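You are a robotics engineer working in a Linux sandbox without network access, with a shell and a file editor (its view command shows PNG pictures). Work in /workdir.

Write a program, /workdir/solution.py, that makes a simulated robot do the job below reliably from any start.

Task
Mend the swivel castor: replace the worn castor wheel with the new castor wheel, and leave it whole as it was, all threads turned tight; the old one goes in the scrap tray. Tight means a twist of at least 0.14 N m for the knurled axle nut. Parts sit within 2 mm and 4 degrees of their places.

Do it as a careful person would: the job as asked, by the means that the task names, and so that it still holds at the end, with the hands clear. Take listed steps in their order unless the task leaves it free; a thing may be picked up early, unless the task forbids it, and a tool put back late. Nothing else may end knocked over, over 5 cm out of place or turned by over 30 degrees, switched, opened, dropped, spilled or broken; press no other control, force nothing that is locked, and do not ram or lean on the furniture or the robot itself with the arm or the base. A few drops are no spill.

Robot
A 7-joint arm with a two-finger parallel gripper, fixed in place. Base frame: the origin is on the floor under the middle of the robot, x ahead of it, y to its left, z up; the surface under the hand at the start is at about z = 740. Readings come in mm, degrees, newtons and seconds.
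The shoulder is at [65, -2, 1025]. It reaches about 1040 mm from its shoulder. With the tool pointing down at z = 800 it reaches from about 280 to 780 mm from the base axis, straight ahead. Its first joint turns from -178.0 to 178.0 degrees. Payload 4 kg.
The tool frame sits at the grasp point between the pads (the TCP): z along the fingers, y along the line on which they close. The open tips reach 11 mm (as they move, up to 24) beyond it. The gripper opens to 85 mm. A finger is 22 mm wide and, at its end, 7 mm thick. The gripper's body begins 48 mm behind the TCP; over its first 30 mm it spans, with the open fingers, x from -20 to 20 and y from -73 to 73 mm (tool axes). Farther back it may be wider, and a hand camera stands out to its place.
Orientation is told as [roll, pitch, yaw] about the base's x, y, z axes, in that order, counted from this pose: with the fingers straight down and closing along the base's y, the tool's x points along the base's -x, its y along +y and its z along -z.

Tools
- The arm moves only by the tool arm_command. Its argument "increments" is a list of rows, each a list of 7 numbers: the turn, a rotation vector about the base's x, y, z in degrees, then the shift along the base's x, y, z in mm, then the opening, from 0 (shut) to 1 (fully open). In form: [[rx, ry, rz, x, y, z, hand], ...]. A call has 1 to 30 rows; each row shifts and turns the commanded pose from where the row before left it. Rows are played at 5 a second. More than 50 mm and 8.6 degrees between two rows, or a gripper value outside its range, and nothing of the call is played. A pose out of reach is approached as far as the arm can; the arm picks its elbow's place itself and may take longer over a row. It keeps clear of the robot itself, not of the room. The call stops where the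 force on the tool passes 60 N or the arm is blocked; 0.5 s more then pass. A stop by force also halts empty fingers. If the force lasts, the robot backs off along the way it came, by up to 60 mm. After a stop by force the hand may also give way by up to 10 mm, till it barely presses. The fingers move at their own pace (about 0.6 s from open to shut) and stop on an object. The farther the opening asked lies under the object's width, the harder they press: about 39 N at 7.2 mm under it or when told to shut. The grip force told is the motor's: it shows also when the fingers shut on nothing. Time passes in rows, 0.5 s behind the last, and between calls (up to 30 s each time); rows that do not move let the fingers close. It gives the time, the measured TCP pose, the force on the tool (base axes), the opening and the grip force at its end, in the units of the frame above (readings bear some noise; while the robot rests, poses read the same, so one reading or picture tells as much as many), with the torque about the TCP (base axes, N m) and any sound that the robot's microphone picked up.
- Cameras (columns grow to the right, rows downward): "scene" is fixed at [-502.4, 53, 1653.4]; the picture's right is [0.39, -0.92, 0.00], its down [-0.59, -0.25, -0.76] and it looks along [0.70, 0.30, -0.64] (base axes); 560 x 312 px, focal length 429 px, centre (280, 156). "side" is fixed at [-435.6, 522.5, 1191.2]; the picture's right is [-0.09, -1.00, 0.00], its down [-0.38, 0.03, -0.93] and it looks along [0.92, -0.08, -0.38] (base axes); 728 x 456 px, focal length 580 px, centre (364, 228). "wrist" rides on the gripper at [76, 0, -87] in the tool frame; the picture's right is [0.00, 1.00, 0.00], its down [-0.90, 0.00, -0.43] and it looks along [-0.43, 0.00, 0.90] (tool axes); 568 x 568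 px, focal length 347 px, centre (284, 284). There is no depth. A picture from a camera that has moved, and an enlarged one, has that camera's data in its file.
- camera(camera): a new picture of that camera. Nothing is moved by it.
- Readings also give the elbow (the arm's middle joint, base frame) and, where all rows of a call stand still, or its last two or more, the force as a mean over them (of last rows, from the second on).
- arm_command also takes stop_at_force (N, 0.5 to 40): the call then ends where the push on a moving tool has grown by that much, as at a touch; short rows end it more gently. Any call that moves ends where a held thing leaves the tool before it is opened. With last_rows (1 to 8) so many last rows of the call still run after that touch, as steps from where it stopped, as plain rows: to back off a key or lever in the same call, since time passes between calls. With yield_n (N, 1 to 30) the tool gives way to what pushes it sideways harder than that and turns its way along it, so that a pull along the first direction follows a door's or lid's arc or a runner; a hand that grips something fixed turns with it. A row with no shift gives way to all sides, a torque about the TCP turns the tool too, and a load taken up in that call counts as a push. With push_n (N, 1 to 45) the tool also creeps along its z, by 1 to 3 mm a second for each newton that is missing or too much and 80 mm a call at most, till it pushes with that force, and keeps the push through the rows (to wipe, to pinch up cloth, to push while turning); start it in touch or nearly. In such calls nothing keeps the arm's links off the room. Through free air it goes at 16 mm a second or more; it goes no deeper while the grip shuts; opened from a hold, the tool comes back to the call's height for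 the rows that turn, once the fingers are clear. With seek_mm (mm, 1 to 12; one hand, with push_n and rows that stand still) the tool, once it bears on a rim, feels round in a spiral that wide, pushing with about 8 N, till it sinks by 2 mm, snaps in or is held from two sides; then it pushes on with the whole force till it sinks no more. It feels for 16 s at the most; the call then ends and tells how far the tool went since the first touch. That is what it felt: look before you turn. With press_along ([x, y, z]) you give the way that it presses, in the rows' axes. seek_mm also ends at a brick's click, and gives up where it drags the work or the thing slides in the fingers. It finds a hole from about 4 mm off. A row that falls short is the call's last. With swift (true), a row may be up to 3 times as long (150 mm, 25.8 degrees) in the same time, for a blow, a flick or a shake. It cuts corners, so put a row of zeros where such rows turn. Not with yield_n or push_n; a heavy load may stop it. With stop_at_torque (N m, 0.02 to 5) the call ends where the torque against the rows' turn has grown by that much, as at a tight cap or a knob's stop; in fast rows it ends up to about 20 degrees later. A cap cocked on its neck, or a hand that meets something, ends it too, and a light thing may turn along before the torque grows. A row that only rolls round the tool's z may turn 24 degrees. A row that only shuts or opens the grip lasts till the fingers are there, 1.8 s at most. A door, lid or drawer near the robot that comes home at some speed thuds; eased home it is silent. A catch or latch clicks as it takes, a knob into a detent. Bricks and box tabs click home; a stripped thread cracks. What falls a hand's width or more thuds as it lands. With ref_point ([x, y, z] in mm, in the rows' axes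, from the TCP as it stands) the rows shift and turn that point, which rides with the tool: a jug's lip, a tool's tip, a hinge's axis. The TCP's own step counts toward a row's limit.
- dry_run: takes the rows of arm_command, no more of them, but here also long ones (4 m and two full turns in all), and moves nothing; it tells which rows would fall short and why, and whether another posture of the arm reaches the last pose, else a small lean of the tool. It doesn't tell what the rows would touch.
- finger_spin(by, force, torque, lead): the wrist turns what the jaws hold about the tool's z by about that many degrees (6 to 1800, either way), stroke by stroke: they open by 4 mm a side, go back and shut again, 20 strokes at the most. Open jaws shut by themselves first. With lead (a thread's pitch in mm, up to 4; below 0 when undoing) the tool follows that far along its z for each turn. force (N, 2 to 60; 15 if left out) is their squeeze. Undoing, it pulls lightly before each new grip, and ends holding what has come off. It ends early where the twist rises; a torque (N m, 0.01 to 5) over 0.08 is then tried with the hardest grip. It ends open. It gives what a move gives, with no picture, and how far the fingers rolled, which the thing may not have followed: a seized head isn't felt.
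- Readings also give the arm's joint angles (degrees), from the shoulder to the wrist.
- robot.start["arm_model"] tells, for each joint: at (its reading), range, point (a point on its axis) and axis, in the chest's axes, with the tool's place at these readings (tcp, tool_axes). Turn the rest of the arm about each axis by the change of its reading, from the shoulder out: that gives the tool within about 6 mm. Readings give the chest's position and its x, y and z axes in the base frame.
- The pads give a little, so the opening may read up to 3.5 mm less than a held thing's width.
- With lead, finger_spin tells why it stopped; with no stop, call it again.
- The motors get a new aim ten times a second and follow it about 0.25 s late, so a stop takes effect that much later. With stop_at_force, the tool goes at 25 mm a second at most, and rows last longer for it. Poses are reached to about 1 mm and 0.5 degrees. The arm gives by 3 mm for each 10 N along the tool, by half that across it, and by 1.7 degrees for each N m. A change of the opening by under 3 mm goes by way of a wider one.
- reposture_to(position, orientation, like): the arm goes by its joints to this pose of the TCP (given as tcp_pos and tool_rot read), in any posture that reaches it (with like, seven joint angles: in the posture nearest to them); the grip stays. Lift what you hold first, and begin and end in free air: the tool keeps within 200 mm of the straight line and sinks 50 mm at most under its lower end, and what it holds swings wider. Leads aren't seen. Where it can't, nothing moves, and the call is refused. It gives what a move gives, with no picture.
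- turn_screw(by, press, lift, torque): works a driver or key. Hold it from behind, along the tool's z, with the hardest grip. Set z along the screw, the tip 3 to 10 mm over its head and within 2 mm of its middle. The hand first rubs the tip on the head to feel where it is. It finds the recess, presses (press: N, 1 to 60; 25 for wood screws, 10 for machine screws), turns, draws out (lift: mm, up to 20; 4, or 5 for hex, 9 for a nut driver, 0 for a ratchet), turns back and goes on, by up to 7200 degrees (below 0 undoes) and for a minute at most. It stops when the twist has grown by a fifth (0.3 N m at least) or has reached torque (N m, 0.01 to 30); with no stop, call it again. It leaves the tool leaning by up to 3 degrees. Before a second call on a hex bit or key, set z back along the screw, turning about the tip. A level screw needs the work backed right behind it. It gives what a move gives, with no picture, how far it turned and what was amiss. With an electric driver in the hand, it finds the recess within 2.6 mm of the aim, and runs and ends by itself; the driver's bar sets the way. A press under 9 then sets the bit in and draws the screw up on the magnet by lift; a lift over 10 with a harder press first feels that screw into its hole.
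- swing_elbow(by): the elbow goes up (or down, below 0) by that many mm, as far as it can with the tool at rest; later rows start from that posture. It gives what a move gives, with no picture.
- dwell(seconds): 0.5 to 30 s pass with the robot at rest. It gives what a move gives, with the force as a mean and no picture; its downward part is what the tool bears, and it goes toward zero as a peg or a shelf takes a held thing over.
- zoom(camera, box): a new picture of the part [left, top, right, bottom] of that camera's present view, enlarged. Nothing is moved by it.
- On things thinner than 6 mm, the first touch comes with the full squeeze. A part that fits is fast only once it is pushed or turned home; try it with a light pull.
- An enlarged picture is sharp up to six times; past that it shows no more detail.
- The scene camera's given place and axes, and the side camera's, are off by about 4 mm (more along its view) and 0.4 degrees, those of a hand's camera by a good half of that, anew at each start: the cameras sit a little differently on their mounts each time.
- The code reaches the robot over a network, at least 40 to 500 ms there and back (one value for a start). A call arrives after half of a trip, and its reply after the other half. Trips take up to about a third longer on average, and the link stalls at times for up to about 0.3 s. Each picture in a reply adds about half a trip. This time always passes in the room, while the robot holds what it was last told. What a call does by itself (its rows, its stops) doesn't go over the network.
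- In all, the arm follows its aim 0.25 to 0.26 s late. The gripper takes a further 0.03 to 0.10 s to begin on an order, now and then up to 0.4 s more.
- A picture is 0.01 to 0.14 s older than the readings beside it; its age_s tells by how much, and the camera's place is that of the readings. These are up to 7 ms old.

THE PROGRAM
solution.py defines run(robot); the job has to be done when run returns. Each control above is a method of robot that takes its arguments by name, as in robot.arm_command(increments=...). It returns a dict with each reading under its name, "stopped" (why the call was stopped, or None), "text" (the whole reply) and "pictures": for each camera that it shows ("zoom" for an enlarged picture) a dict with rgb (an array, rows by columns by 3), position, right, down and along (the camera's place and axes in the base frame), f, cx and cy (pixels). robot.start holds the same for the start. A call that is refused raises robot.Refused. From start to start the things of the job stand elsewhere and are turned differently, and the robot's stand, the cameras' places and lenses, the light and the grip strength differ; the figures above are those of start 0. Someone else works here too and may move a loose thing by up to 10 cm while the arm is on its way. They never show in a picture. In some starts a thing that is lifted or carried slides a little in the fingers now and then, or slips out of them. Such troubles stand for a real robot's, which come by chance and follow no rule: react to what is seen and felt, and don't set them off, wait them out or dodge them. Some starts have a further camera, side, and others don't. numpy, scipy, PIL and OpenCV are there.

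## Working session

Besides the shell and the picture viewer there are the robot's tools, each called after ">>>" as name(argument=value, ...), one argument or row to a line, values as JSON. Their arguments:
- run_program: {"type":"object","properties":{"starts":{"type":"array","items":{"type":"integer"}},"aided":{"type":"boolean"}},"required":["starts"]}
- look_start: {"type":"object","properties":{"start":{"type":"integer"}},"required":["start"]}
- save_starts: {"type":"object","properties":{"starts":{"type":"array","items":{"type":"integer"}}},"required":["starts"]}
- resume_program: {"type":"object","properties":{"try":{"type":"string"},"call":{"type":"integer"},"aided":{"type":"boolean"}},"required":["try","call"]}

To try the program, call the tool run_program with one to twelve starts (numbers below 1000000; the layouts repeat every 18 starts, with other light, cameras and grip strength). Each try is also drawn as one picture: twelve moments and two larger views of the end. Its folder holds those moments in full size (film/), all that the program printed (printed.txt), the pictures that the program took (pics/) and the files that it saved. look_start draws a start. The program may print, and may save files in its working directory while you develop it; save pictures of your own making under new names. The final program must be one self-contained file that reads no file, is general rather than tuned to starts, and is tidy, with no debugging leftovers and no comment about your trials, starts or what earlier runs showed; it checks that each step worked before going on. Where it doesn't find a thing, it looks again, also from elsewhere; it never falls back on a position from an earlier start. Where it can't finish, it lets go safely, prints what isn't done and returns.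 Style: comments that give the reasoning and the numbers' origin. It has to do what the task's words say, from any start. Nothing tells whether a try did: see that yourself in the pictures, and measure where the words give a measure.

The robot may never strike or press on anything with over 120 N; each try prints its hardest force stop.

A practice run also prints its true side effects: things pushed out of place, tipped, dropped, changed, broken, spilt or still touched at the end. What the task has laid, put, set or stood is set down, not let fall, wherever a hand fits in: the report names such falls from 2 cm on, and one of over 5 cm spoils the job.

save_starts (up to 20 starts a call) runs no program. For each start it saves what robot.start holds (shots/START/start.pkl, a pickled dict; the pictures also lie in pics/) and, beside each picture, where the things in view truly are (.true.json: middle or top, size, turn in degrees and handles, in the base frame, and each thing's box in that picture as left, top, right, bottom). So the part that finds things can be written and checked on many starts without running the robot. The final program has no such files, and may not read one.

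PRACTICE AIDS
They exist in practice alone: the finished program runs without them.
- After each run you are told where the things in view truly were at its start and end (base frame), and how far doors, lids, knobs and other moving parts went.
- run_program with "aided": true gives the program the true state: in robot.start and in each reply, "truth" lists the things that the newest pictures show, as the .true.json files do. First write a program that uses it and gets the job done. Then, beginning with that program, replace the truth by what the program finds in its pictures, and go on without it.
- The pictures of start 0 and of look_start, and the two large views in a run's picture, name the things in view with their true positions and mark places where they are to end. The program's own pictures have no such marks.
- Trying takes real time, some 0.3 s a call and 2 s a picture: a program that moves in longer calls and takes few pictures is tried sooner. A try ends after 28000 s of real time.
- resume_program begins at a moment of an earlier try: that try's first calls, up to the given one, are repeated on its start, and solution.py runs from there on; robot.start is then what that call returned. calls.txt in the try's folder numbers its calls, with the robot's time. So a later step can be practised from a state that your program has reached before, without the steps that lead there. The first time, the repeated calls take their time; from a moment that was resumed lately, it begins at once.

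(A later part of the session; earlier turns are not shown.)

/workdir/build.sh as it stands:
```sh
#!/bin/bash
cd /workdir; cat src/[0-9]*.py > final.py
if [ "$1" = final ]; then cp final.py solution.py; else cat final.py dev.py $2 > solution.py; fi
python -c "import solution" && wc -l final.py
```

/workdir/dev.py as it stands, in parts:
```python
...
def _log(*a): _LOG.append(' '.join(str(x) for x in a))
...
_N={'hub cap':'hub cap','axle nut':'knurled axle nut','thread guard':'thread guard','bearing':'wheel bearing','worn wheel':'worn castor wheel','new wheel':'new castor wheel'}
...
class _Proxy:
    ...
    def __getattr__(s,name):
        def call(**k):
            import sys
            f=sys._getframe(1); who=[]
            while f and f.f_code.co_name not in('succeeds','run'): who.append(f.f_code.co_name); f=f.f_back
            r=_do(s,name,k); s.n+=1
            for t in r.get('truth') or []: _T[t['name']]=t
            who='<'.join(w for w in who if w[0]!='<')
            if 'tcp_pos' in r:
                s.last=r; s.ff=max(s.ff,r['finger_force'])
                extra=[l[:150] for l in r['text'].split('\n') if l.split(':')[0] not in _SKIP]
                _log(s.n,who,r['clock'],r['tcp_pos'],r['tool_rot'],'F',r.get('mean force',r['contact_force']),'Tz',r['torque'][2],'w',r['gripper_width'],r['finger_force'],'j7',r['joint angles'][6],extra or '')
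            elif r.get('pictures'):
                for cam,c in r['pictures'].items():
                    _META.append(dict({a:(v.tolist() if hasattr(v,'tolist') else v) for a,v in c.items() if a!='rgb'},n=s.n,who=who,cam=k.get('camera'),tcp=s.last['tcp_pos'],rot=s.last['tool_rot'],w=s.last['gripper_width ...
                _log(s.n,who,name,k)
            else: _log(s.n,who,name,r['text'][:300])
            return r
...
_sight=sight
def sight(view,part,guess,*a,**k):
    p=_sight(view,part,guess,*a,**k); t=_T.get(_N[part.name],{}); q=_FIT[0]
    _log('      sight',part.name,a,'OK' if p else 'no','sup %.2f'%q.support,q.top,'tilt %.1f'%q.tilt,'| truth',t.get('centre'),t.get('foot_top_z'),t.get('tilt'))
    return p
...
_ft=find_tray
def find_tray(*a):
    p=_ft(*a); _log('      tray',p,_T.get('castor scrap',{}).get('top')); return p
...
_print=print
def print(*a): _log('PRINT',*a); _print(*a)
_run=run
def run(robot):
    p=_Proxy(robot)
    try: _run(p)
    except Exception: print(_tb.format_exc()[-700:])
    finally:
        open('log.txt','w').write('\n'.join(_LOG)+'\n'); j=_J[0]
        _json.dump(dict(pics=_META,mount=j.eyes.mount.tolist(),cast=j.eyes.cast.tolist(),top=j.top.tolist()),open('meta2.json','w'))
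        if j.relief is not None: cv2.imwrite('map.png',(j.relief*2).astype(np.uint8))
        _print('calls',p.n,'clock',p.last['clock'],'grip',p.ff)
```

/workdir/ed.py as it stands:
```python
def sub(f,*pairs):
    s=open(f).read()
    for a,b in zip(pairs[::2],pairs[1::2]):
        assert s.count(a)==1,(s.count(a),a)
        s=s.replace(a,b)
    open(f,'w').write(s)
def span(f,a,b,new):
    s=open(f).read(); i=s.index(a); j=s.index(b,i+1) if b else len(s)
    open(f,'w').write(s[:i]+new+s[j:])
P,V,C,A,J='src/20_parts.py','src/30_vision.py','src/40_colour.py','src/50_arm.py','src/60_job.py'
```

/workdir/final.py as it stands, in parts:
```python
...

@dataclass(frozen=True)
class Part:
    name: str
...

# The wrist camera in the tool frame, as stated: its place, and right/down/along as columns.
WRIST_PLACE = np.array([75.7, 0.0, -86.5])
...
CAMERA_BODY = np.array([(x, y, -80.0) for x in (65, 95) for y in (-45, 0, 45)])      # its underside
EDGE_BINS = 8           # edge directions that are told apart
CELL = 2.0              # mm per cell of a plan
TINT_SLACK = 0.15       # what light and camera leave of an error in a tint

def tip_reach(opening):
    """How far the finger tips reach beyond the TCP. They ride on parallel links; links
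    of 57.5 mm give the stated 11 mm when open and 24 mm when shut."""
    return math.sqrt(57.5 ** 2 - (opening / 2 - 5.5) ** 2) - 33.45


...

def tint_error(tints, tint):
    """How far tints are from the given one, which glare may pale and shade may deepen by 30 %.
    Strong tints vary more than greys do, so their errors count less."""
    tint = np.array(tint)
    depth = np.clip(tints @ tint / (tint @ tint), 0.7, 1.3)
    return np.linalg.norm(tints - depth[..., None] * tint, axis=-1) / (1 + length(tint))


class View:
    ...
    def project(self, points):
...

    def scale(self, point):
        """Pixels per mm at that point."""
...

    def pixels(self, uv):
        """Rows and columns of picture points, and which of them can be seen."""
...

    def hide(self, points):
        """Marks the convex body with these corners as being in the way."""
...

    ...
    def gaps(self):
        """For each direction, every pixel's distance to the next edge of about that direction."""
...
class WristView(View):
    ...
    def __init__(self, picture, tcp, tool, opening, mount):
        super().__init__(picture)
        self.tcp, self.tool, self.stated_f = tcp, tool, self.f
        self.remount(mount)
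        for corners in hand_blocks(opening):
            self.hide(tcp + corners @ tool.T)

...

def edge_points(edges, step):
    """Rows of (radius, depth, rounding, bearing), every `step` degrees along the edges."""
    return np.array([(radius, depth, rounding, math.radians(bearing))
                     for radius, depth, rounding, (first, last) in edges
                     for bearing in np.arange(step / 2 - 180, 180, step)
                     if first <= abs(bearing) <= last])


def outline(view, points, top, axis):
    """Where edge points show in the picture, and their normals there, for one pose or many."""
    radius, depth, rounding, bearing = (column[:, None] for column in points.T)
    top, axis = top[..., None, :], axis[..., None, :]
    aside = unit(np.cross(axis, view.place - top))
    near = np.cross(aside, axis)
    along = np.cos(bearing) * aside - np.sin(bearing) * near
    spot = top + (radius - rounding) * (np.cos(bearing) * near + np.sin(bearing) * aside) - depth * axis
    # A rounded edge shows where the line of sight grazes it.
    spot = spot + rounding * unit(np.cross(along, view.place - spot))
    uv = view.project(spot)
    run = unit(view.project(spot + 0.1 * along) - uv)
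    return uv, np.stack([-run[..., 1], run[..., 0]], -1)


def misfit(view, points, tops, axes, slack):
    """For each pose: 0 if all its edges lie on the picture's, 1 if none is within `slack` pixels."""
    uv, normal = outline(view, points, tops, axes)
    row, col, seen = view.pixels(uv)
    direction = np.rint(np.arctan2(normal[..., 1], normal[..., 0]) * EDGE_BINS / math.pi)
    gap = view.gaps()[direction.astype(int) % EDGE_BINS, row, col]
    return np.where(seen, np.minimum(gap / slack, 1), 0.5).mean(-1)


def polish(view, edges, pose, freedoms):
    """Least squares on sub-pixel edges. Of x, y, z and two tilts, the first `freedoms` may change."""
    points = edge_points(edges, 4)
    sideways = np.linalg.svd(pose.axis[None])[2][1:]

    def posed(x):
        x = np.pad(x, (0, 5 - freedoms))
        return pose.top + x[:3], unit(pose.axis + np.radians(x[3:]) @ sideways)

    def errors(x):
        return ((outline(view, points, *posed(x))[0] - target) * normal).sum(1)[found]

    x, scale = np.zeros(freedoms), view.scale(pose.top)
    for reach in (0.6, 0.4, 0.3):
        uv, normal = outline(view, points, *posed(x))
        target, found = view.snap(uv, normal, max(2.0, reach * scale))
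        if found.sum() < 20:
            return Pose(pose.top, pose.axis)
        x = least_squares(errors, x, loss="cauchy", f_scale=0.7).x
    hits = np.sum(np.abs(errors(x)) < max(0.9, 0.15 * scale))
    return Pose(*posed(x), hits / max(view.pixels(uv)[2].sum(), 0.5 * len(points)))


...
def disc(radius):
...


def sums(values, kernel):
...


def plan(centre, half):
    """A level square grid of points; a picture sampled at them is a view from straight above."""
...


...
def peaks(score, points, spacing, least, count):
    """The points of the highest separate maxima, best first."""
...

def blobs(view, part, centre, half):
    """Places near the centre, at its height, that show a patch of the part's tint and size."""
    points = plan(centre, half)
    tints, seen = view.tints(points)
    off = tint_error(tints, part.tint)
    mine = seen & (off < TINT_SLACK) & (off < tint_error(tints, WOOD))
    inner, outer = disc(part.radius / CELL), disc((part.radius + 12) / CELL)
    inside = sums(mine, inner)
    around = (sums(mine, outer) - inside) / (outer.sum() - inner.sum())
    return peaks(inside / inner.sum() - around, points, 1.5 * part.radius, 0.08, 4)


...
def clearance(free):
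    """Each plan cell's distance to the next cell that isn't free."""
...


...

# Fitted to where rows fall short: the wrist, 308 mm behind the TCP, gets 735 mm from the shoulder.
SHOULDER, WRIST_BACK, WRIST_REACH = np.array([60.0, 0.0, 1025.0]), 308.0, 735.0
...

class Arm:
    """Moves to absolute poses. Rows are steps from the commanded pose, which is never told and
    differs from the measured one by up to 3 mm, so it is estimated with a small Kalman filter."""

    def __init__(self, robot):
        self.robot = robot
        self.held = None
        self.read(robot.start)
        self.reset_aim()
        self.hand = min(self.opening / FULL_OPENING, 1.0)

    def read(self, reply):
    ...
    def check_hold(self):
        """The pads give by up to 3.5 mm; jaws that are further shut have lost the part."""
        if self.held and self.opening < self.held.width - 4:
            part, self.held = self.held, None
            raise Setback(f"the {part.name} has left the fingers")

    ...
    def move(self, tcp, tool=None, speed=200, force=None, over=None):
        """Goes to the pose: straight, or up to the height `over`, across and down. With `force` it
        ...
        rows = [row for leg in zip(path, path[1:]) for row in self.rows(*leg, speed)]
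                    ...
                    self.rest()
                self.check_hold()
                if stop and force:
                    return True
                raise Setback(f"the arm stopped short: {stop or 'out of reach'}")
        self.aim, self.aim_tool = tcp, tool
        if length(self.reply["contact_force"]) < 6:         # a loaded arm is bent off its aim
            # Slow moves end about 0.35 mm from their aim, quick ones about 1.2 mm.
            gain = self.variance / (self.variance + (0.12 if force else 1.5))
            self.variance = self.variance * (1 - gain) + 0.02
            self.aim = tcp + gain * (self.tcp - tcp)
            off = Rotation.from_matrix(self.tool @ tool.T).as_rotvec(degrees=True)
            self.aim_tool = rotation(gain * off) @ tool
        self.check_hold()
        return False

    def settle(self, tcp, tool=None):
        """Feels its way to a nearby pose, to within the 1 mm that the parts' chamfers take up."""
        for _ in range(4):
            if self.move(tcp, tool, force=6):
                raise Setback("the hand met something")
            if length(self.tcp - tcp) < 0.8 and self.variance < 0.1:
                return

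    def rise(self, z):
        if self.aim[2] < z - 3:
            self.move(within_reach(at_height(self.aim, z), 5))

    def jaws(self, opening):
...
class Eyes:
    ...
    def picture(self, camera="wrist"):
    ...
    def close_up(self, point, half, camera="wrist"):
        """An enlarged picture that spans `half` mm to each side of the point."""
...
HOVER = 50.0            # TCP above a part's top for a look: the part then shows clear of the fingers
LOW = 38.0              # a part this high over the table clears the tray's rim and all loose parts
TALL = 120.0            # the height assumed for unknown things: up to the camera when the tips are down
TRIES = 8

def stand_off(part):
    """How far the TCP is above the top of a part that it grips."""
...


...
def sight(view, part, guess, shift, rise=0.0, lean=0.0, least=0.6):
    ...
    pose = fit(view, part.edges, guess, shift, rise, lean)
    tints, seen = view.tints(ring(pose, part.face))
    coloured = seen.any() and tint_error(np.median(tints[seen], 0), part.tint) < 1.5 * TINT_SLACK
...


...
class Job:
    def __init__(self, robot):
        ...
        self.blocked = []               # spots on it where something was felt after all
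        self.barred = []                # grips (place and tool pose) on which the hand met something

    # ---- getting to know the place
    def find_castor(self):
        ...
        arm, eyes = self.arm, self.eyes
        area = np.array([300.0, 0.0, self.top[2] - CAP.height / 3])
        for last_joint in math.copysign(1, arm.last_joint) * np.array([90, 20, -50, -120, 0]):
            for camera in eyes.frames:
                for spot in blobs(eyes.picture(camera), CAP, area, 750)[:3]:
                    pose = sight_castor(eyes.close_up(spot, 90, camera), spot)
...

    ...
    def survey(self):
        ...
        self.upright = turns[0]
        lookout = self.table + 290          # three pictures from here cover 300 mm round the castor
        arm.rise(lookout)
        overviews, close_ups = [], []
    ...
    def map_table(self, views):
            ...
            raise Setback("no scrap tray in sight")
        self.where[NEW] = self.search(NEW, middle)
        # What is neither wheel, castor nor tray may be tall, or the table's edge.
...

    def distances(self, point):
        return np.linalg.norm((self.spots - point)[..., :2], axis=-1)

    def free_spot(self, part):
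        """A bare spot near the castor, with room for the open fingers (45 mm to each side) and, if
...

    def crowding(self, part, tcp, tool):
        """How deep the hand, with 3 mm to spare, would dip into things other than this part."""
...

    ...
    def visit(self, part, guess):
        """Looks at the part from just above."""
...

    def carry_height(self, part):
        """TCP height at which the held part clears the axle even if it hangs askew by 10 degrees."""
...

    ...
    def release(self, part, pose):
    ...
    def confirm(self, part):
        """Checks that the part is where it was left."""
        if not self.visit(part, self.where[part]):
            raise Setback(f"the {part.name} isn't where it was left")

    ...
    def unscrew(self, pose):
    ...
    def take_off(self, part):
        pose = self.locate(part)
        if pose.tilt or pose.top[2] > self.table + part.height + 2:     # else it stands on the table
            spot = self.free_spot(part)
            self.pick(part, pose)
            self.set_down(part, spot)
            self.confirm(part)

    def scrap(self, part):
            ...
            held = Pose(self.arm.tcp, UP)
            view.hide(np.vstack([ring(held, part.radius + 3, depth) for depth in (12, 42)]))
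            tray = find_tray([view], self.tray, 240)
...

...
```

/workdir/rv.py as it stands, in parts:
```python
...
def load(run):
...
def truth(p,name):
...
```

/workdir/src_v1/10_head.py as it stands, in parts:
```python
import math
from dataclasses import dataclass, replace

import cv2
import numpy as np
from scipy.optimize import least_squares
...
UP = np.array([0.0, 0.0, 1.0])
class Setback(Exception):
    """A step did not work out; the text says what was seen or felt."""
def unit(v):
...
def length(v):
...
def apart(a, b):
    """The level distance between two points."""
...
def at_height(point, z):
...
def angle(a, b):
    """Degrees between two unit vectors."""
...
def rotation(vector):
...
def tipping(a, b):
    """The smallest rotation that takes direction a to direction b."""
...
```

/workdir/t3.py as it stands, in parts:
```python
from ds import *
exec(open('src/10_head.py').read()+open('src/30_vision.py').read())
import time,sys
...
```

View /tmp/m.png

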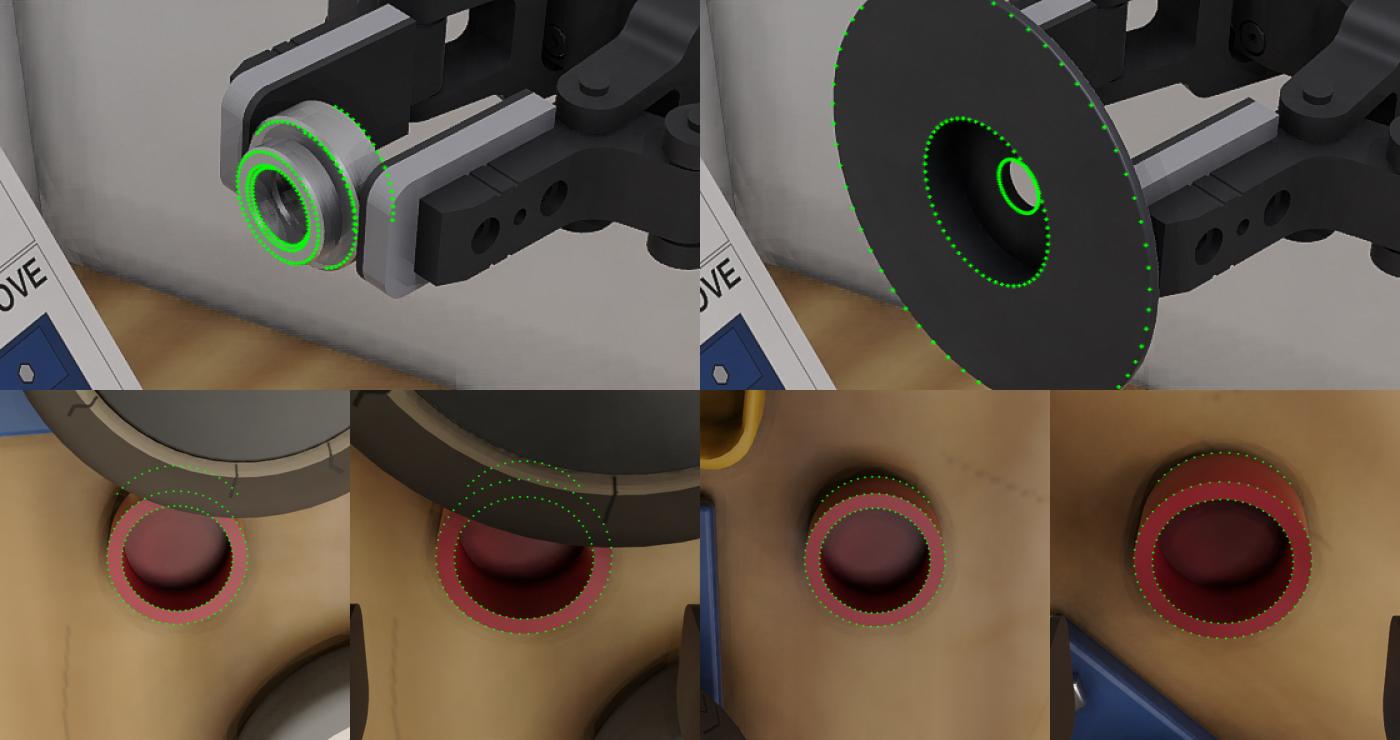

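```bash
cd /workdir && cat > src/20_parts.py <<'EOF'
# ---------------------------------------------------------------------------- the things

# Sizes are the things' own dimensions, measured in calibrated wrist pictures and by touch.
# A tint is (log red/green, log green/blue), which does not depend on brightness.
WOOD, YELLOW, GREY = (0.18, 0.37), (0.2, 1.15), (0.01, 0.05)
STATED_TABLE = 740.0        # only a first guess: the height is then measured by touch
CASTOR_HEIGHT = 85.8        # from the table to the top of the cap
AXLE_TIP = 6.5              # below the top of the cap
PLATE_HEIGHT, BRACKET_HEIGHT = 6.0, 62.0        # the castor's stand; the bracket is behind the wheel
TRAY_SIDE, TRAY_RIM, TRAY_FLOOR = 150.0, 32.0, 4.0

# A body consists of rings: (inner radius, outer radius, depth of top, depth of foot).
AXLE = ((0, 5, AXLE_TIP, 57), (0, 18, 57, CASTOR_HEIGHT))

# An edge is (radius, depth below the part's top, radius of its rounding, visible arc). Arcs are
# bearings from the side that faces the camera: a wall's foot shows only on the near side, and a
# rounded rim makes a sharp outline only on the far side.
ALL, NEAR, FAR = (0, 180), (0, 55), (90, 180)


@dataclass(frozen=True)
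class Part:
    name: str
    body: tuple             # its first ring is the collar by which it is normally gripped
    bite: float             # how far the tips go down that collar: 1 to 2 mm short of its foot
    opening: float          # of the jaws on their way down
    seat: float             # depth of its top below the cap's top when all is assembled
    tint: tuple
    face: float             # the radius at which its top shows that tint
    edges: tuple
    underside: tuple = ()   # its edges when it is turned over; none if both sides are alike

    @property
    def width(self):
        return 2 * self.body[0][1]

    @property
    def radius(self):
        return max(ring[1] for ring in self.body)

    @property
    def height(self):
        return max(ring[3] for ring in self.body)


CAP = Part("hub cap", body=((0, 17, 0, 17.4),), bite=15, opening=50, seat=0, tint=(0.85, -0.08), face=8,
           edges=((16.9, 3.45, 2.5, FAR), (17.0, 17.45, 0, NEAR)),
           underside=((16.9, 0, 0, ALL), (13.3, 0, 0, ALL), (16.9, 14, 2.5, NEAR)))
NUT = Part("axle nut", body=((0, 11.25, 0, 12),), bite=10.2, opening=40, seat=5.7, tint=(0.14, 0.75), face=8,
           edges=((10.8, 0.1, 0, (0, 110)), (10.85, 0.15, 0.5, (120, 180)), (4.9, 0, 0, ALL),
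                  (4.3, 0.8, 0, (60, 180)), (11.5, 11.4, 0, NEAR)))
GUARD = Part("thread guard", body=((0, 17.5, 0, 8), (0, 36, 8, 10)), bite=6, opening=50, seat=17.9,
             tint=GREY, face=11,
             edges=((4.5, 0.4, 0, ALL), (17.4, 1.25, 1, FAR), (17.4, 7.8, 0, NEAR),
                    (35.8, 9.8, 0, NEAR), (35.6, 8.3, 0, FAR)),
             underside=((35.7, 0, 0, ALL), (13.9, 0, 0, ALL), (4.5, 7.3, 0, ALL)))
BEARING = Part("bearing", body=((0, 13, 0, 7.5), (0, 10.2, 7.5, 13)), bite=7, opening=42, seat=20.8,
               tint=(0.62, 0.52), face=9.5,
               edges=((12.3, 0, 0, (0, 110)), (12.9, 0.75, 0, ALL), (10.9, 0, 0, ALL), (8.15, 0, 0, ALL),
                      (6.4, 0.6, 0, ALL), (12.9, 7.5, 0, NEAR)),
               underside=((9.3, 0, 0, ALL), (7.1, 0, 0, ALL), (6.4, 0.6, 0, (60, 180)), (10.2, 5.5, 0, NEAR),
                          (12.3, 5.4, 0, (0, 110)), (12.9, 12.3, 0, NEAR)))
NEW = Part("new wheel", body=((0, 17.25, 0, 28), (17.25, 36.8, 11, 17), (36.8, 50.5, 0, 28)),
           bite=10.2, opening=44, seat=28.7, tint=GREY, face=14,
           edges=((16.9, 0, 0, ALL), (11.3, 0, 0, ALL), (10.3, 1, 0, ALL), (17.4, 11, 0, NEAR),
                  (36.8, 0.2, 0, ALL), (39.8, 0.2, 0, ALL), (49.7, 6.5, 6, FAR), (49.7, 21.5, 6, NEAR)))
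WORN = replace(NEW, name="worn wheel", tint=(0.08, 0.14))

# The whole castor shows its cap, and the wheel's rim and tyre outside the guard.
CASTOR_EDGES = CAP.edges + tuple((radius, depth + WORN.seat, rounding, arc)
                                 for radius, depth, rounding, arc in WORN.edges if radius > GUARD.radius)


@dataclass
class Pose:
    top: np.ndarray         # the middle of the part's upper face
    axis: np.ndarray        # the normal of that face
    support: float = 0.0    # the share of the part's visible edges that the picture bears out

    @property
    def tilt(self):
        return angle(self.axis, UP)

    def middle(self, part):
        return self.top - part.height / 2 * self.axis

    def ring(self, radius, depth=0.0):
        """Points on a circle round the axis."""
        turns = np.radians(np.arange(0, 360, 10))
        return (self.top - depth * self.axis
                + radius * np.c_[np.cos(turns), np.sin(turns)] @ np.linalg.svd(self.axis[None])[2][1:])


def stature(part, axes):
    """How high the part's middle is above its lowest point, for one axis or many."""
    cos = axes[..., 2]
    return np.max([outer * np.sqrt(np.maximum(1 - cos ** 2, 0)) + (depth - part.height / 2) * cos
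                   for _, outer, *depths in part.body for depth in depths], axis=0)


def depth_in(body, pose, points):
    """How far points are inside a body; outside, this is negative."""
    depth = (pose.top - points) @ pose.axis
    radius = np.linalg.norm(points - pose.top + depth[:, None] * pose.axis, axis=1)
    return np.max([np.min([radius - (inner or -outer), outer - radius, depth - top, foot - depth], axis=0)
                   for inner, outer, top, foot in body], axis=0)


EOF
cat > src/25_hand.py <<'EOF'
# ---------------------------------------------------------------------------- the robot's shape

# From the arm's model: the wrist lies 308 mm behind the TCP.
SHOULDER, UPPER_ARM, FOREARM, WRIST_BACK = np.array([60.0, 0.0, 1025.0]), 421.0, 314.0, 308.0
WRIST_REACH = UPPER_ARM + FOREARM
TOOL_DOWN = np.diag([-1.0, 1.0, -1.0])
FULL_OPENING = 85.0
MOST_LEAN = 55          # of the tool; the palm is then still 30 mm above the finger tips

# The wrist camera in the tool frame, as stated: its place, and right/down/along as columns.
WRIST_PLACE = np.array([75.7, 0.0, -86.5])
WRIST_AXES = np.array([[0.0, 1.0, 0.0], [-0.9032, 0.0, -0.4292], [-0.4292, 0.0, 0.9032]]).T


def tip_reach(opening):
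    """How far the finger tips reach beyond the TCP. They ride on parallel links; links
    of 57.5 mm give the stated 11 mm when open and 24 mm when shut."""
    return math.sqrt(57.5 ** 2 - (opening / 2 - 5.5) ** 2) - 33.45


def hand_blocks(opening):
    """Convex blocks round each finger's pad, its links and the palm. A block is a row of
    cross-sections, given as (half width along x, inner y, outer y, z) and returned as corners."""
    half, tip = opening / 2, tip_reach(opening)
    pad = [(8, half, half + 7.5, tip), (11.3, half, half + 8.5, tip - 3), (11.3, half, half + 8.5, tip - 38)]
    lower_link = [(7, half + 7, half + 14, tip - 6), (9, half + 7, half + 17, tip - 38)]
    upper_link = [(14, half + 9, half + 26, tip - 34), (20, half + 4, half + 42, tip - 55), (20, 22, 75, -52)]
    palm = [(21, 0, 75, -50), (38, 0, 75, -78)]
    return [np.array([[(sign * x, side * y, z) for sign in (-1, 1) for y in (inner, outer)]
                      for x, inner, outer, z in block])
            for side in (-1, 1) for block in (pad, lower_link, upper_link, palm)]


@lru_cache
def hand_points(opening):
    """Points (tool frame) all over the fingers, and some on the camera and up the wrist."""
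    fingers = [np.linspace(a, b, 6).reshape(-1, 3)
               for block in hand_blocks(opening) for a, b in zip(block, block[1:])]
    camera = [(95, y, z) for y in (-45, 0, 45) for z in (-80, -105)]
    wrist = [(x, y, z) for x in (-36, 36) for y in (-36, 36) for z in (-130, -220, -WRIST_BACK)]
    return np.vstack(fingers + [points[::3] * [0, 1, 1] for points in fingers] + [camera, wrist])


def azimuth(point):
    return math.degrees(math.atan2(point[1] - SHOULDER[1], point[0] - SHOULDER[0]))


def pointing_down(point, last_joint):
    """The upright tool pose over that point in which the last joint has about that angle."""
    return rotation(UP * (azimuth(point) - 180 + last_joint)) @ TOOL_DOWN


def lean_of(tool):
    return angle(-tool[:, 2], UP)


def straightened(tool):
    return tipping(-tool[:, 2], UP) @ tool


def within_reach(tcp, spare):
    """The nearest place at that height that the upright tool reaches with some mm to spare."""
    limit = math.sqrt((WRIST_REACH - spare) ** 2 - (tcp[2] + WRIST_BACK - SHOULDER[2]) ** 2)
    return at_height(SHOULDER + (tcp - SHOULDER) * min(1, limit / apart(tcp, SHOULDER)), tcp[2])


def comfortable(tcp, tool):
    """Whether, with the elbow up, the arm is neither stretched nor folded and the last two joints
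    keep clear of their stops (117 and 175 degrees)."""
    reach = tcp - WRIST_BACK * tool[:, 2] - SHOULDER
    span = length(reach)
    if not 300 < span < WRIST_REACH - 25:
        return False
    droop = math.degrees(math.acos((span ** 2 + FOREARM ** 2 - UPPER_ARM ** 2) / (2 * span * FOREARM)))
    forearm = rotation(unit(np.cross(UP, reach)) * droop) @ unit(reach)
    last_joint = math.degrees(math.atan2(forearm @ tool[:, 1], forearm @ tool[:, 0]))
    return 20 < angle(forearm, tool[:, 2]) < 105 and abs(last_joint) < 145


@dataclass
class Grip:
    tcp: np.ndarray
    tool: np.ndarray
    width: float            # of what is between the pads
    opening: float          # of the jaws before they shut, and after they let go
    cost: float
    plain: bool = False     # straight from above, on the collar of a part that stands upright


def stand_off(part):
    """How far the TCP is above the top of a part in the plain grip."""
    return tip_reach(part.width) - part.bite


def plain_grips(part, pose, upright):
    """The plain grip in all its turns, the less turned the cheaper."""
    return [Grip(pose.top + stand_off(part) * UP, rotation(turn * UP) @ upright, part.width, part.opening,
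                 abs(turn) / 50, plain=True) for turn in range(-180, 180, 15) if not pose.tilt]


def askew_grips(part, pose):
    """Grips across any diameter of the part, with the fingers at any slant to its axis. All cost
    more than a plain grip; lean, slant, a shallow bite and an off-centre one add to that. Slant
    beyond 90 degrees is dear, since it is what keeps the part from being stood upright."""
    level = unit(np.cross(UP, pose.axis) + [1e-3, 0, 0])
    grips = []
    for turn, slant in product(range(0, 360, 15), range(0, 360, 5)):
        across = rotation(turn * pose.axis) @ level
        along = rotation(slant * across) @ -pose.axis
        tool = Rotation.from_matrix(np.c_[np.cross(across, along), across, along]).as_matrix()
        if lean_of(tool) > MOST_LEAN or abs(across[2]) > 0.35:
            continue
        slant = min(slant, 360 - slant)
        cost = 25 + 0.2 * lean_of(tool) + 0.1 * slant + max(slant - 90, 0) + 30 * abs(across[2])
        for (inner, outer, top, foot), past, aside in product(part.body, (2, 4, 7, 10), (-5, 0, 5)):
            if not inner:
                # The pads meet the ring at most 6 mm down; the tips go `past` that point.
                contact = pose.top - min((top + foot) / 2, top + 6) * pose.axis
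                tcp = contact + tool @ [aside, 0, past - tip_reach(2 * outer)]
                opening = min(2 * outer + part.opening - part.width, FULL_OPENING)
                grips.append(Grip(tcp, tool, 2 * outer, opening, cost + 30 / past + abs(aside) / 2))
    return grips


def placings(part, pose, grip, spot):
    """Ways to put a part, so gripped, on the spot: the more upright it ends, the cheaper."""
    middle, axis = (pose.middle(part) - grip.tcp) @ grip.tool, pose.axis @ grip.tool
    options = []
    for turn, lean in product(range(0, 360, 15), range(-MOST_LEAN, MOST_LEAN + 1, 5)):
        tool = rotation(turn * UP) @ straightened(grip.tool) @ rotation([0, lean, 0])
        tcp = spot + stature(part, tool @ axis) * UP - tool @ middle
        # Where a finger tip would land first, the part has that far to fall.
        fall = max(spot[2] - (tcp + hand_blocks(grip.width)[0] @ tool.T)[..., 2].min(), 0)
        cost = angle(tool @ axis, UP) + 0.2 * abs(lean) + 3 * fall + min(turn, 360 - turn) / 50
        options.append(replace(grip, tcp=tcp + fall * UP, tool=tool, cost=cost))
    return options


EOF
cat > /tmp/e.py <<'EOF'
from ed import *
sub('src/10_head.py','from dataclasses import dataclass, replace\n','from dataclasses import dataclass, replace\nfrom functools import lru_cache\nfrom itertools import product\n')
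span(V,'# The wrist camera in the tool frame','EDGE_BINS = 8','')
span(V,'def tip_reach','def tint_error','')
span(V,'@dataclass\nclass Pose','def edge_points','')
sub(V,'self.hide(tcp + corners @ tool.T)','self.hide(tcp + block.reshape(-1, 3) @ tool.T)','for corners in hand_blocks','for block in hand_blocks',
'''    """Rows of (radius, depth, rounding, bearing), every `step` degrees along the edges."""
    return np.array([(radius, depth, rounding, math.radians(bearing))''','''    """Rows of (radius, depth, rounding, bearing, straight?), every `step` degrees along the edges."""
    return np.array([(radius, depth, rounding, math.radians(bearing), False)''',
'radius, depth, rounding, bearing = (column','radius, depth, rounding, bearing, straight = (column',
'view.project(spot + 0.1 * along)','view.project(spot + 0.1 * np.where(straight, axis, along))')
span(V,'def misfit','def polish','''def misses(view, points, tops, axes, slack):
    """For each pose and point: 0 if it lies on an edge of the picture, 1 if none is within `slack`
    pixels, 0.5 if it can't be seen; and whether it can be seen."""
    uv, normal = outline(view, points, tops, axes)
    row, col, seen = view.pixels(uv)
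    direction = np.rint(np.arctan2(normal[..., 1], normal[..., 0]) * EDGE_BINS / math.pi)
    gap = view.gaps()[direction.astype(int) % EDGE_BINS, row, col]
    return np.where(seen, np.minimum(gap / slack, 1), 0.5), seen


def misfit(view, points, tops, axes, slack):
    return misses(view, points, tops, axes, slack)[0].mean(-1)


''')
open(V,'a').write('''@lru_cache
def both_sides(part):
    """Edge points of the part as seen from above and from below, each with its straight flanks."""
    radius, top, foot = max(ring[1:] for ring in part.body)
    depths = np.linspace(top, foot, 4 + round(6 * (foot - top) / radius))[2:-2]
    return [np.vstack([edge_points(edges, 15)]
                      + [(radius, depth, 0, side * math.pi / 2, True) for depth in flank for side in (-1, 1)])
            for edges, flank in ((part.edges, depths), (part.underside or part.edges, part.height - depths))]


def evidence(views, part, middles, axes, slack):
    """For each pose, how many of the part's edge points the views bear out, and how many show."""
    hits, shown = np.zeros((2, len(axes)))
    for view, (sign, points) in product(views, zip((1, -1), both_sides(part))):
        facing = sign * (unit(view.place - middles) * axes).sum(1)
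        these = facing > 0
        normals = sign * axes[these]
        miss, seen = misses(view, points, middles[these] + part.height / 2 * normals, normals,
                            max(slack * view.scale(middles[0]), 2.5))
        # The inner circles of a face fade out as it turns edge-on.
        fade = np.clip(4 * facing[these, None] - 0.5, 0, 1)
        weight = seen * np.where(points[:, 0] < 0.85 * part.radius, fade, 1)
        hits[these] += (weight * (1 - miss ** 2)).sum(1)
        shown[these] += weight.sum(1)
    return hits, shown


def fit_fallen(views, part, places, ground):
    """The part's pose, whichever way up it lies, with its middle near one of the places and none
    of it below the ground. Upright, overturned, rolling and leaning poses are bred apart, since
    the coarse scores of such different outlines can't be compared."""
    rng = np.random.default_rng(0)

    def score(middles, axes, slack):
        hits, shown = evidence(views, part, middles, axes, slack)
        return hits / (shown + 10) * (middles[:, 2] - stature(part, axes) > ground - 3 - slack)

    anyhow = unit(rng.normal(size=(round(600 * part.radius), 3)))
    winners = []
    for axes in (np.tile(UP, (2500, 1)), np.tile(-UP, (2500, 1)), unit(anyhow[:6000] * [1, 1, 0]), anyhow):
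        slack = max(3.0, part.radius / 6)
        middles = rng.choice(places, len(axes))
        middles[:, 2] = np.maximum(middles[:, 2], ground + stature(part, axes))
        merit = score(middles, axes, slack)
        for keep in (60, 40, 25, 16, 10, 6, 4, 3, 3, 3):
            best, step = np.argsort(-merit)[:keep], rng.uniform(-0.6, 0.6, (2, keep, 30, 3)) * slack
            step[:, :, 0] = 0                       # the parent stays in the race
            middles = middles[best, None] + step[0] * [1, 1, 2]
            axes = unit(axes[best, None] + step[1] * 1.5 / part.radius)
            merit = score(middles.reshape(-1, 3), axes.reshape(-1, 3), max(slack, 0.8)).reshape(keep, -1)
            each, best = np.arange(keep), merit.argmax(1)
            middles, axes, merit = middles[each, best], axes[each, best], merit[each, best]
            slack *= 0.72
        winners.append((middles[merit.argmax()], axes[merit.argmax()]))
    middles, axes = np.array(winners).swapaxes(0, 1)
    hits, shown = evidence(views, part, middles, axes, 0.8)
    best = np.argmax(hits - 0.5 * shown)            # of two poses that fit, the one that explains more
    axis = -axes[best] if axes[best, 2] < 0 and not part.underside else axes[best]
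    return Pose(middles[best] + part.height / 2 * axis, axis, hits[best] / (shown[best] + 10))


''')
span(C,'def blobs','def find_tray','''def blobs(view, tint, radius, points, allowed=True):
    """The points of a plan that show a patch of that tint and radius."""
    tints, seen = view.tints(points)
    off = tint_error(tints, tint)
    mine = seen & (off < TINT_SLACK) & (off < tint_error(tints, WOOD))
    inner, outer = disc(radius / CELL), disc((radius + 12) / CELL)
    inside = sums(mine, inner)
    around = (sums(mine, outer) - inside) / (outer.sum() - inner.sum())
    return peaks(allowed * (inside / inner.sum() - around), points, 1.5 * radius, 0.08, 3)


''')
span(A,'# Fitted to where rows','class Arm:','')
sub(A,'''        self.check_hold()
        return False
''','''        self.check_hold()
        if not force:
            self.raise_elbow()
        return False

    def raise_elbow(self):
        """Left alone, the elbow swings out about as far as the wrist goes sideways, and a wall may
        stand there."""
        sideways = unit(np.cross(UP, self.tcp - WRIST_BACK * self.tool[:, 2] - SHOULDER))
        if abs((self.reply["elbow"] - SHOULDER) @ sideways) > 70:
            self.read(self.robot.swing_elbow(by=300))

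    def lean(self, tcp, tool):
        """A move that changes the tool's lean, in steps between which the elbow is raised."""
        for left in range(1 + int(angle(self.aim_tool[:, 2], tool[:, 2]) / 15), 0, -1):
            turn = Rotation.from_matrix(tool @ self.aim_tool.T).as_rotvec(degrees=True)
            self.move(self.aim + (tcp - self.aim) / left, rotation(turn / left) @ self.aim_tool)

    def travel(self, tcp, tool):
        """Goes to a pose, leaning or not, high over the table; it turns and crosses while upright."""
        self.rise(tcp[2])
        self.move(within_reach(tcp, 15), straightened(tool))
        self.lean(tcp, tool)
''',
'''        if self.aim[2] < z - 3:
            self.move(within_reach(at_height(self.aim, z), 5))
''','''        """Ends upright, and at least that high."""
        above = at_height(self.aim, max(self.aim[2], z))
        if lean_of(self.aim_tool) > 5:
            self.move(above, speed=100)
            self.lean(within_reach(above, 15), straightened(self.aim_tool))
        elif self.aim[2] < z - 3:
            self.move(within_reach(above, 5))
''')
span(J,'def stand_off','def sight(','')
sub(J,'ring(pose, part.face)','pose.ring(part.face)','ring(held, part.radius + 3, depth)','held.ring(part.radius + 3, depth)',
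'blobs(eyes.picture(camera), CAP, area, 750)[:3]','blobs(eyes.picture(camera), CAP.tint, CAP.radius, area)',
'area = np.array([300.0, 0.0, self.top[2] - CAP.height / 3])','area = plan(np.array([300.0, 0.0, self.top[2] - CAP.height / 3]), 750)',
'TALL = 120.0            # the height assumed for unknown things: up to the camera when the tips are down','TALL = 400.0            # the height assumed for unknown things\nLOOKOUT = 290.0         # TCP above the table; three pictures from there cover 300 mm all round',
'''        self.barred = []                # grips (place and tool pose) on which the hand met something
''','''        self.barred = []                # grips on the way to which the hand met something
''',
'''        lookout = self.table + 290          # three pictures from here cover 300 mm round the castor
''','''        lookout = self.table + LOOKOUT
''')
span(J,'        self.where[NEW] = self.search(NEW, middle)','    def distances','''        # What is neither castor nor tray may be tall, or the table's edge; or it is the new wheel.
        castor, tray = self.distances(middle), self.distances(self.tray)
        self.relief = np.select([bare, castor < 75, tray < 120, castor < 150],
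                                [0, PLATE_HEIGHT, TRAY_RIM, BRACKET_HEIGHT], TALL)
        self.where[NEW] = self.search(NEW)
        self.relief[self.distances(self.where[NEW].top) < NEW.radius + 12] = 0

''')
span(J,'    def crowding','    def carry_height','''    def crowding(self, part, grip):
        """How deep the open hand would dip into things, summed over its points."""
        points = grip.tcp + hand_points(grip.opening) @ grip.tool.T
        cells = np.rint((points - self.spots[0, 0]) / CELL).astype(int).clip(0, len(self.spots) - 1)
        ground = self.table + self.relief[cells[:, 1], cells[:, 0]]
        # Other parts are given a berth of 2 mm.
        dips = [depth_in(other.body, pose, points) + 2 for other, pose in self.where.items() if other is not part]
        dips.append(depth_in(AXLE, self.seat(CAP), points) + 2)
        pose = self.where.get(part)
        if pose:
            # The relief is coarse; round the part the ground can't be higher than its foot.
            beside = np.linalg.norm((points - pose.middle(part))[:, :2], axis=1) < part.radius + 25
            foot = max(pose.middle(part)[2] - stature(part, pose.axis), self.table)
            ground[beside] = np.minimum(ground[beside], foot)
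        if pose and not grip.plain:
            shut = grip.tcp + hand_points(grip.width) @ grip.tool.T
            dips += [depth_in(part.body, pose, points), depth_in(part.body, pose, shut), foot + 1 - shut[:, 2]]
        return np.clip(dips + [ground - points[:, 2]], 0, 5).sum()

    def best(self, part, grips):
        """The cheapest of these grips, counting crowding and earlier failures too."""
        best, least = None, math.inf
        for grip in sorted(grips, key=lambda grip: grip.cost):
            if grip.cost < least and comfortable(grip.tcp, grip.tool):
                failures = sum(length(grip.tcp - old.tcp) < 15 and abs(grip.tool[:, 1] @ old.tool[:, 1]) > 0.9
                               and angle(grip.tool[:, 2], old.tool[:, 2]) < 12 for old in self.barred)
                cost = grip.cost + 3 * self.crowding(part, grip) + 60 * failures
                if cost < least:
                    best, least = replace(grip, cost=cost), cost
        return best

    def choose_grip(self, part):
        pose = self.where[part]
        plain = plain_grips(part, pose, self.upright)
        grip = self.best(part, plain)
        if not grip or grip.cost > 30 and not self.on_axle(pose):
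            grip = self.best(part, plain + askew_grips(part, pose))
        if not grip:
            raise Setback(f"the {part.name} is out of reach")
        return grip

    # ---- finding a part

    def seat(self, part):
        return Pose(self.top - part.seat * UP, UP)

    def on_axle(self, pose):
        return apart(pose.top, self.top) < 3

    def resting(self, part, pose, eye):
        """A picture tells distance worst, so a part that is found about level and about at the
        height of the table, the tray's floor or its seat is taken to stand right on that."""
        if not pose or pose.tilt > (10 if self.on_axle(pose) else 5):
            return pose
        level = self.table + part.height + (TRAY_FLOOR if apart(pose.top, self.tray) < TRAY_SIDE / 2 else 0)
        if self.on_axle(pose):
            level = self.seat(part).top[2]
        step, ray = level - pose.top[2], eye - pose.top
        # The shadow round a part's foot makes it look smaller, and so up to 4 mm too low.
        return Pose(pose.top + (ray * step / ray[2] if -2 < step < 6 else 0), UP, pose.support)

    def look(self, part, guess, shift):
        """The upright part, if it is still near the guess. The axle hides some edges of what is on it."""
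        view = self.eyes.close_up(guess.top, part.radius + 16)
        shift, least = (1, 0.35) if self.on_axle(guess) else (shift, 0.6)
        any_height = sight(view, part, guess, shift, 3, least=least)
        least = max(least, 0.85 * any_height.support) if any_height else least
        return self.resting(part, sight(view, part, guess, shift, least=least) or any_height, view.place)

    def circle(self, point, height):
        """Takes the camera round the point and pauses three times. The hand keeps 105 mm, the
        camera's reach, from all that may be tall."""
        roomy = (clearance(self.relief < TALL) > 105) | (self.distances(self.top) < 5)
        centre = within_reach(self.spots[roomy][self.distances(point)[roomy].argmin()] + height * UP, 25)
        self.arm.rise(self.table + 170)
        self.arm.hand = 1.0
        for last_joint in math.copysign(1, self.arm.last_joint) * np.array([110, 0, -110]):
            self.arm.move(centre, pointing_down(centre, last_joint))
            yield

    def examine(self, part, spot, eye):
        """The part, if it lies anywhere on the line from that spot of the table to the eye."""
        ray, spread = unit(eye - spot) * CASTOR_HEIGHT, 0.8 * part.radius + 6
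        views = [self.eyes.close_up(spot + ray / 2, part.radius + spread + 25) for _ in self.circle(spot, 180)]
        scatter = np.random.default_rng(0).uniform(-1, 1, (20000, 3))
        places = spot + (0.5 + 0.6 * scatter[:, 2:]) * ray + scatter * [spread, spread, 0]
        pose = fit_fallen(views, part, places, self.table)
        twins = [known for other, known in self.where.items() if other.edges == part.edges]
        if pose.support > 0.55 and all(length(pose.top - twin.top) > 20 for twin in twins):
            return self.resting(part, pose, pose.top + UP)
        return None

    def search(self, part):
        """Looks over the table from three sides and examines each patch of the part's colour. On the
        castor, colours are no guide, so that is examined in any case."""
        allowed = clearance(self.relief == TALL) < part.radius + 20
        leads = []
        for _ in self.circle(self.top, LOOKOUT):
            view = self.eyes.picture()
            for tint in (part.tint, GREY) if part is BEARING else (part.tint,):
                spots = blobs(view, tint, part.radius, self.spots, allowed)
                leads += [(rank, spot, view.place) for rank, spot in enumerate(spots)]
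        leads.append((0.5, at_height(self.top, self.table), self.top))
        examined = []
        for _, spot, eye in sorted(leads, key=lambda lead: lead[0]):
            if all(apart(spot, other) > part.radius / 2 + 6 for other in examined):
                examined.append(spot)
                pose = self.examine(part, spot, eye)
                if pose:
                    return pose
        raise Setback(f"the {part.name} is nowhere to be seen")

    def locate(self, part):
        """Ends above the part and tells a plain grip for it. A part that allows none, because it has
        tumbled or is hemmed in, is first moved."""
        for _ in range(5):
            if part not in self.where:
                self.where[part] = self.search(part)
            grip = self.choose_grip(part)
            if not grip.plain:
                self.retrieve(part, grip)
                continue
            guess, clear = self.where.pop(part), self.top[2] + 35
            hover = guess.top + HOVER * UP
            self.arm.hand = part.opening / FULL_OPENING
            self.arm.move(at_height(hover, max(hover[2], clear)), grip.tool, over=clear)
            self.approach(grip, hover)
            pose = self.look(part, guess, 10)
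            if pose:
                self.where[part] = pose
                return grip
        raise Setback(f"the {part.name} doesn't stand where it can be gripped")

    # ---- handling a part

    def approach(self, grip, tcp):
        """Feels its way to a point on the way to a grip; a touch bars that grip."""
        if length(tcp - self.arm.aim) > 3 and self.arm.move(tcp, force=5) and length(tcp - self.arm.tcp) > 2:
            self.barred.append(grip)
            raise Setback("the hand met something")

    def seize(self, part, grip):
        arm = self.arm
        arm.jaws(0)
        width = arm.opening
        if abs(width - grip.width) > 3.5:
            arm.jaws(max(grip.opening, min(width + 10, FULL_OPENING)))
            raise Setback(f"the jaws shut to {width:.0f} mm, which is not the {part.name}")
        arm.held, arm.held_width = part, width

    def retrieve(self, part, grip):
        """Takes a part in an askew grip and puts it on a free spot, as nearly upright as the arm can
        turn it. A tilt of up to 60 degrees rights itself; an overturned part needs two goes."""
        arm, high = self.arm, self.top[2] + 45 + part.radius
        pose = self.where.pop(part)
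        placing = self.best(part, placings(part, pose, grip, self.free_spot(part)))
        if not placing:
            raise Setback(f"no way to stand the {part.name} up")
        start = grip.tcp - 25 * grip.tool[:, 2]
        arm.hand = grip.opening / FULL_OPENING
        arm.travel(at_height(start, high), grip.tool)
        self.approach(grip, start)
        self.approach(grip, grip.tcp)
        self.barred.append(grip)        # should the part still lie there afterwards
        self.seize(part, grip)
        arm.move(start + 20 * UP, force=25)
        arm.travel(at_height(placing.tcp, high), placing.tool)
        if not arm.move(placing.tcp + 5 * UP, force=4):
            arm.move(placing.tcp - 12 * UP, speed=10, force=3)
        arm.held = None
        arm.jaws(grip.opening)
        arm.move(arm.aim - 25 * placing.tool[:, 2] + 5 * UP, force=10)

    def pick(self, part, grip):
        arm, pose = self.arm, self.where[part]
        mounted = self.on_axle(pose)
        # A last look with the tips just above it: someone may have moved it meanwhile.
        self.approach(grip, pose.top + (tip_reach(part.width) + 6) * UP)
        again = self.look(part, pose, 4)
        if not again or apart(again.top, pose.top) > 2:
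            raise Setback(f"the {part.name} has moved")
        pose = Pose(at_height(self.top, again.top[2]), UP) if mounted else again
        grasp = pose.top + stand_off(part) * UP
        self.approach(grip, grasp)
        arm.settle(grasp, grip.tool)
        if mounted and part is NUT:
            self.unscrew(pose)
        self.seize(part, grip)
        del self.where[part]
        if mounted:
            stuck = arm.move(at_height(grasp, self.carry_height(part)), self.upright, force=25)
        else:
            stuck = arm.move(grasp + 10 * UP, force=25)
        if stuck:
            arm.move(grasp, force=5)
            self.release(part, pose)
            raise Setback(f"the {part.name} doesn't come free")

''')
sub(J,'''        if not self.visit(part, self.where[part]):
''','''        pose = self.where[part]
        self.arm.move(within_reach(pose.top + HOVER * UP, 5))
        if not self.look(part, pose, 10):
''',
'''        pose = self.locate(part)
        if pose.tilt or pose.top[2] > self.table + part.height + 2:     # else it stands on the table
            spot = self.free_spot(part)
            self.pick(part, pose)
''','''        grip = self.locate(part)
        if self.where[part].top[2] > self.table + part.height + 2:      # else it stands on the table
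            spot = self.free_spot(part)
            self.pick(part, grip)
''')
sub(A,'self.held = None\n        self.read(robot.start)','self.held, self.held_width = None, 0.0\n        self.read(robot.start)','self.held.width - 4','self.held_width - 4')
sub('dev.py','''def print(*a): _log('PRINT',*a); _print(*a)''','''_P=[]
def print(*a):
    _log('PRINT',*a); t=' '.join(map(str,a))
    t=t.split(': ',1)[1][:70] if t.startswith('Trying') else t[:45] if t.startswith('Not done') else 'DONE' if 'is mended' in t else t
    if 'left the fingers' in t and _P and _P[-1].startswith('DROP') or t in _P[-2:]: return
    _P.append(t); _print(t)
_ff=fit_fallen
def fit_fallen(views,part,places,ground):
    t0=_time.time(); p=_ff(views,part,places,ground); t=_T.get(_N[part.name],{})
    _META[-1]['fallen']=dict(part=part.name,places=places[:3000].round(1).tolist())
    _log('      fallen',part.name,'sup %.2f'%p.support,p.middle(part),'tilt %.0f'%p.tilt,'| truth',t.get('centre'),t.get('tilt'),'%.0fs'%(_time.time()-t0)); return p
_b=Job.best
def _best(s,part,grips):
    g=_b(s,part,grips)
    if g and (g.cost>0 or not g.plain): _log('      grip',g.plain,g.tcp,'z',g.tool[:,2],'x',g.tool[:,0],'lean %.0f w %.0f cost %.1f crowd %.1f'%(lean_of(g.tool),g.width,g.cost,s.crowding(part,g)))
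    return g
Job.best=_best''',"'j7',r['joint angles'][6],","'j7',r['joint angles'][6],'E',np.round(r['elbow'][:2]).astype(int),")
EOF
PYTHONPATH=. python /tmp/e.py && ./build.sh dev drop.py && python - <<'EOF'
from rv import *
import time
m=load('020_start105')
ps=[p for p in m['pics'] if 'zoom' in p['file'] and truth(p,'hub cap') and truth(p,'hub cap')['tilt']==90]
vs=[view(m,p) for p in ps]; c=np.array(truth(ps[0],'hub cap')['centre']); vs=[v for v in vs if v.pixels(v.project(c))[2]]; print(len(vs),[v.place for v in vs])
pl=c+np.random.uniform(-1,1,(5000,3))*[18,18,45]+[0,0,25]
t=time.time(); p=S.fit_fallen([vs[0],vs[-1]],S.CAP,pl,740); print(p,p.middle(S.CAP),c,time.time()-t)
t=time.time(); g=S.askew_grips(S.CAP,p); print(len(g),time.time()-t, len(S.askew_grips(S.GUARD,S.Pose(c,-S.UP))),time.time()-t,len(S.hand_points(50)))
EOF
```

```text
1393 final.py
10 [array([ 535.7 ,   57.84, 1118.6 ]), array([ 524.36,  176.67, 1119.94]), array([ 546.8 ,  -25.38, 1119.42]), array([ 534.39,   91.96, 1120.44]), array([ 559.19,  -65.17, 1119.46]), array([ 547.18,   51.54, 1120.61]), array([ 560.8 ,    6.6 , 1117.14]), array([ 584.15,  -64.09, 1120.44]), array([ 605.52,  -65.73, 1119.78]), array([ 580.1 ,  -54.84, 1121.66])]
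Pose(top=array([523.3 , -10.64, 755.49]), axis=array([0.69, 0.72, 0.03]), support=np.float64(0.8439607128472817)) [517.29 -16.92 755.26] [517. -17. 757.] 1.1764302253723145
1584 0.20760273933410645 12864 0.45203328132629395 402
```

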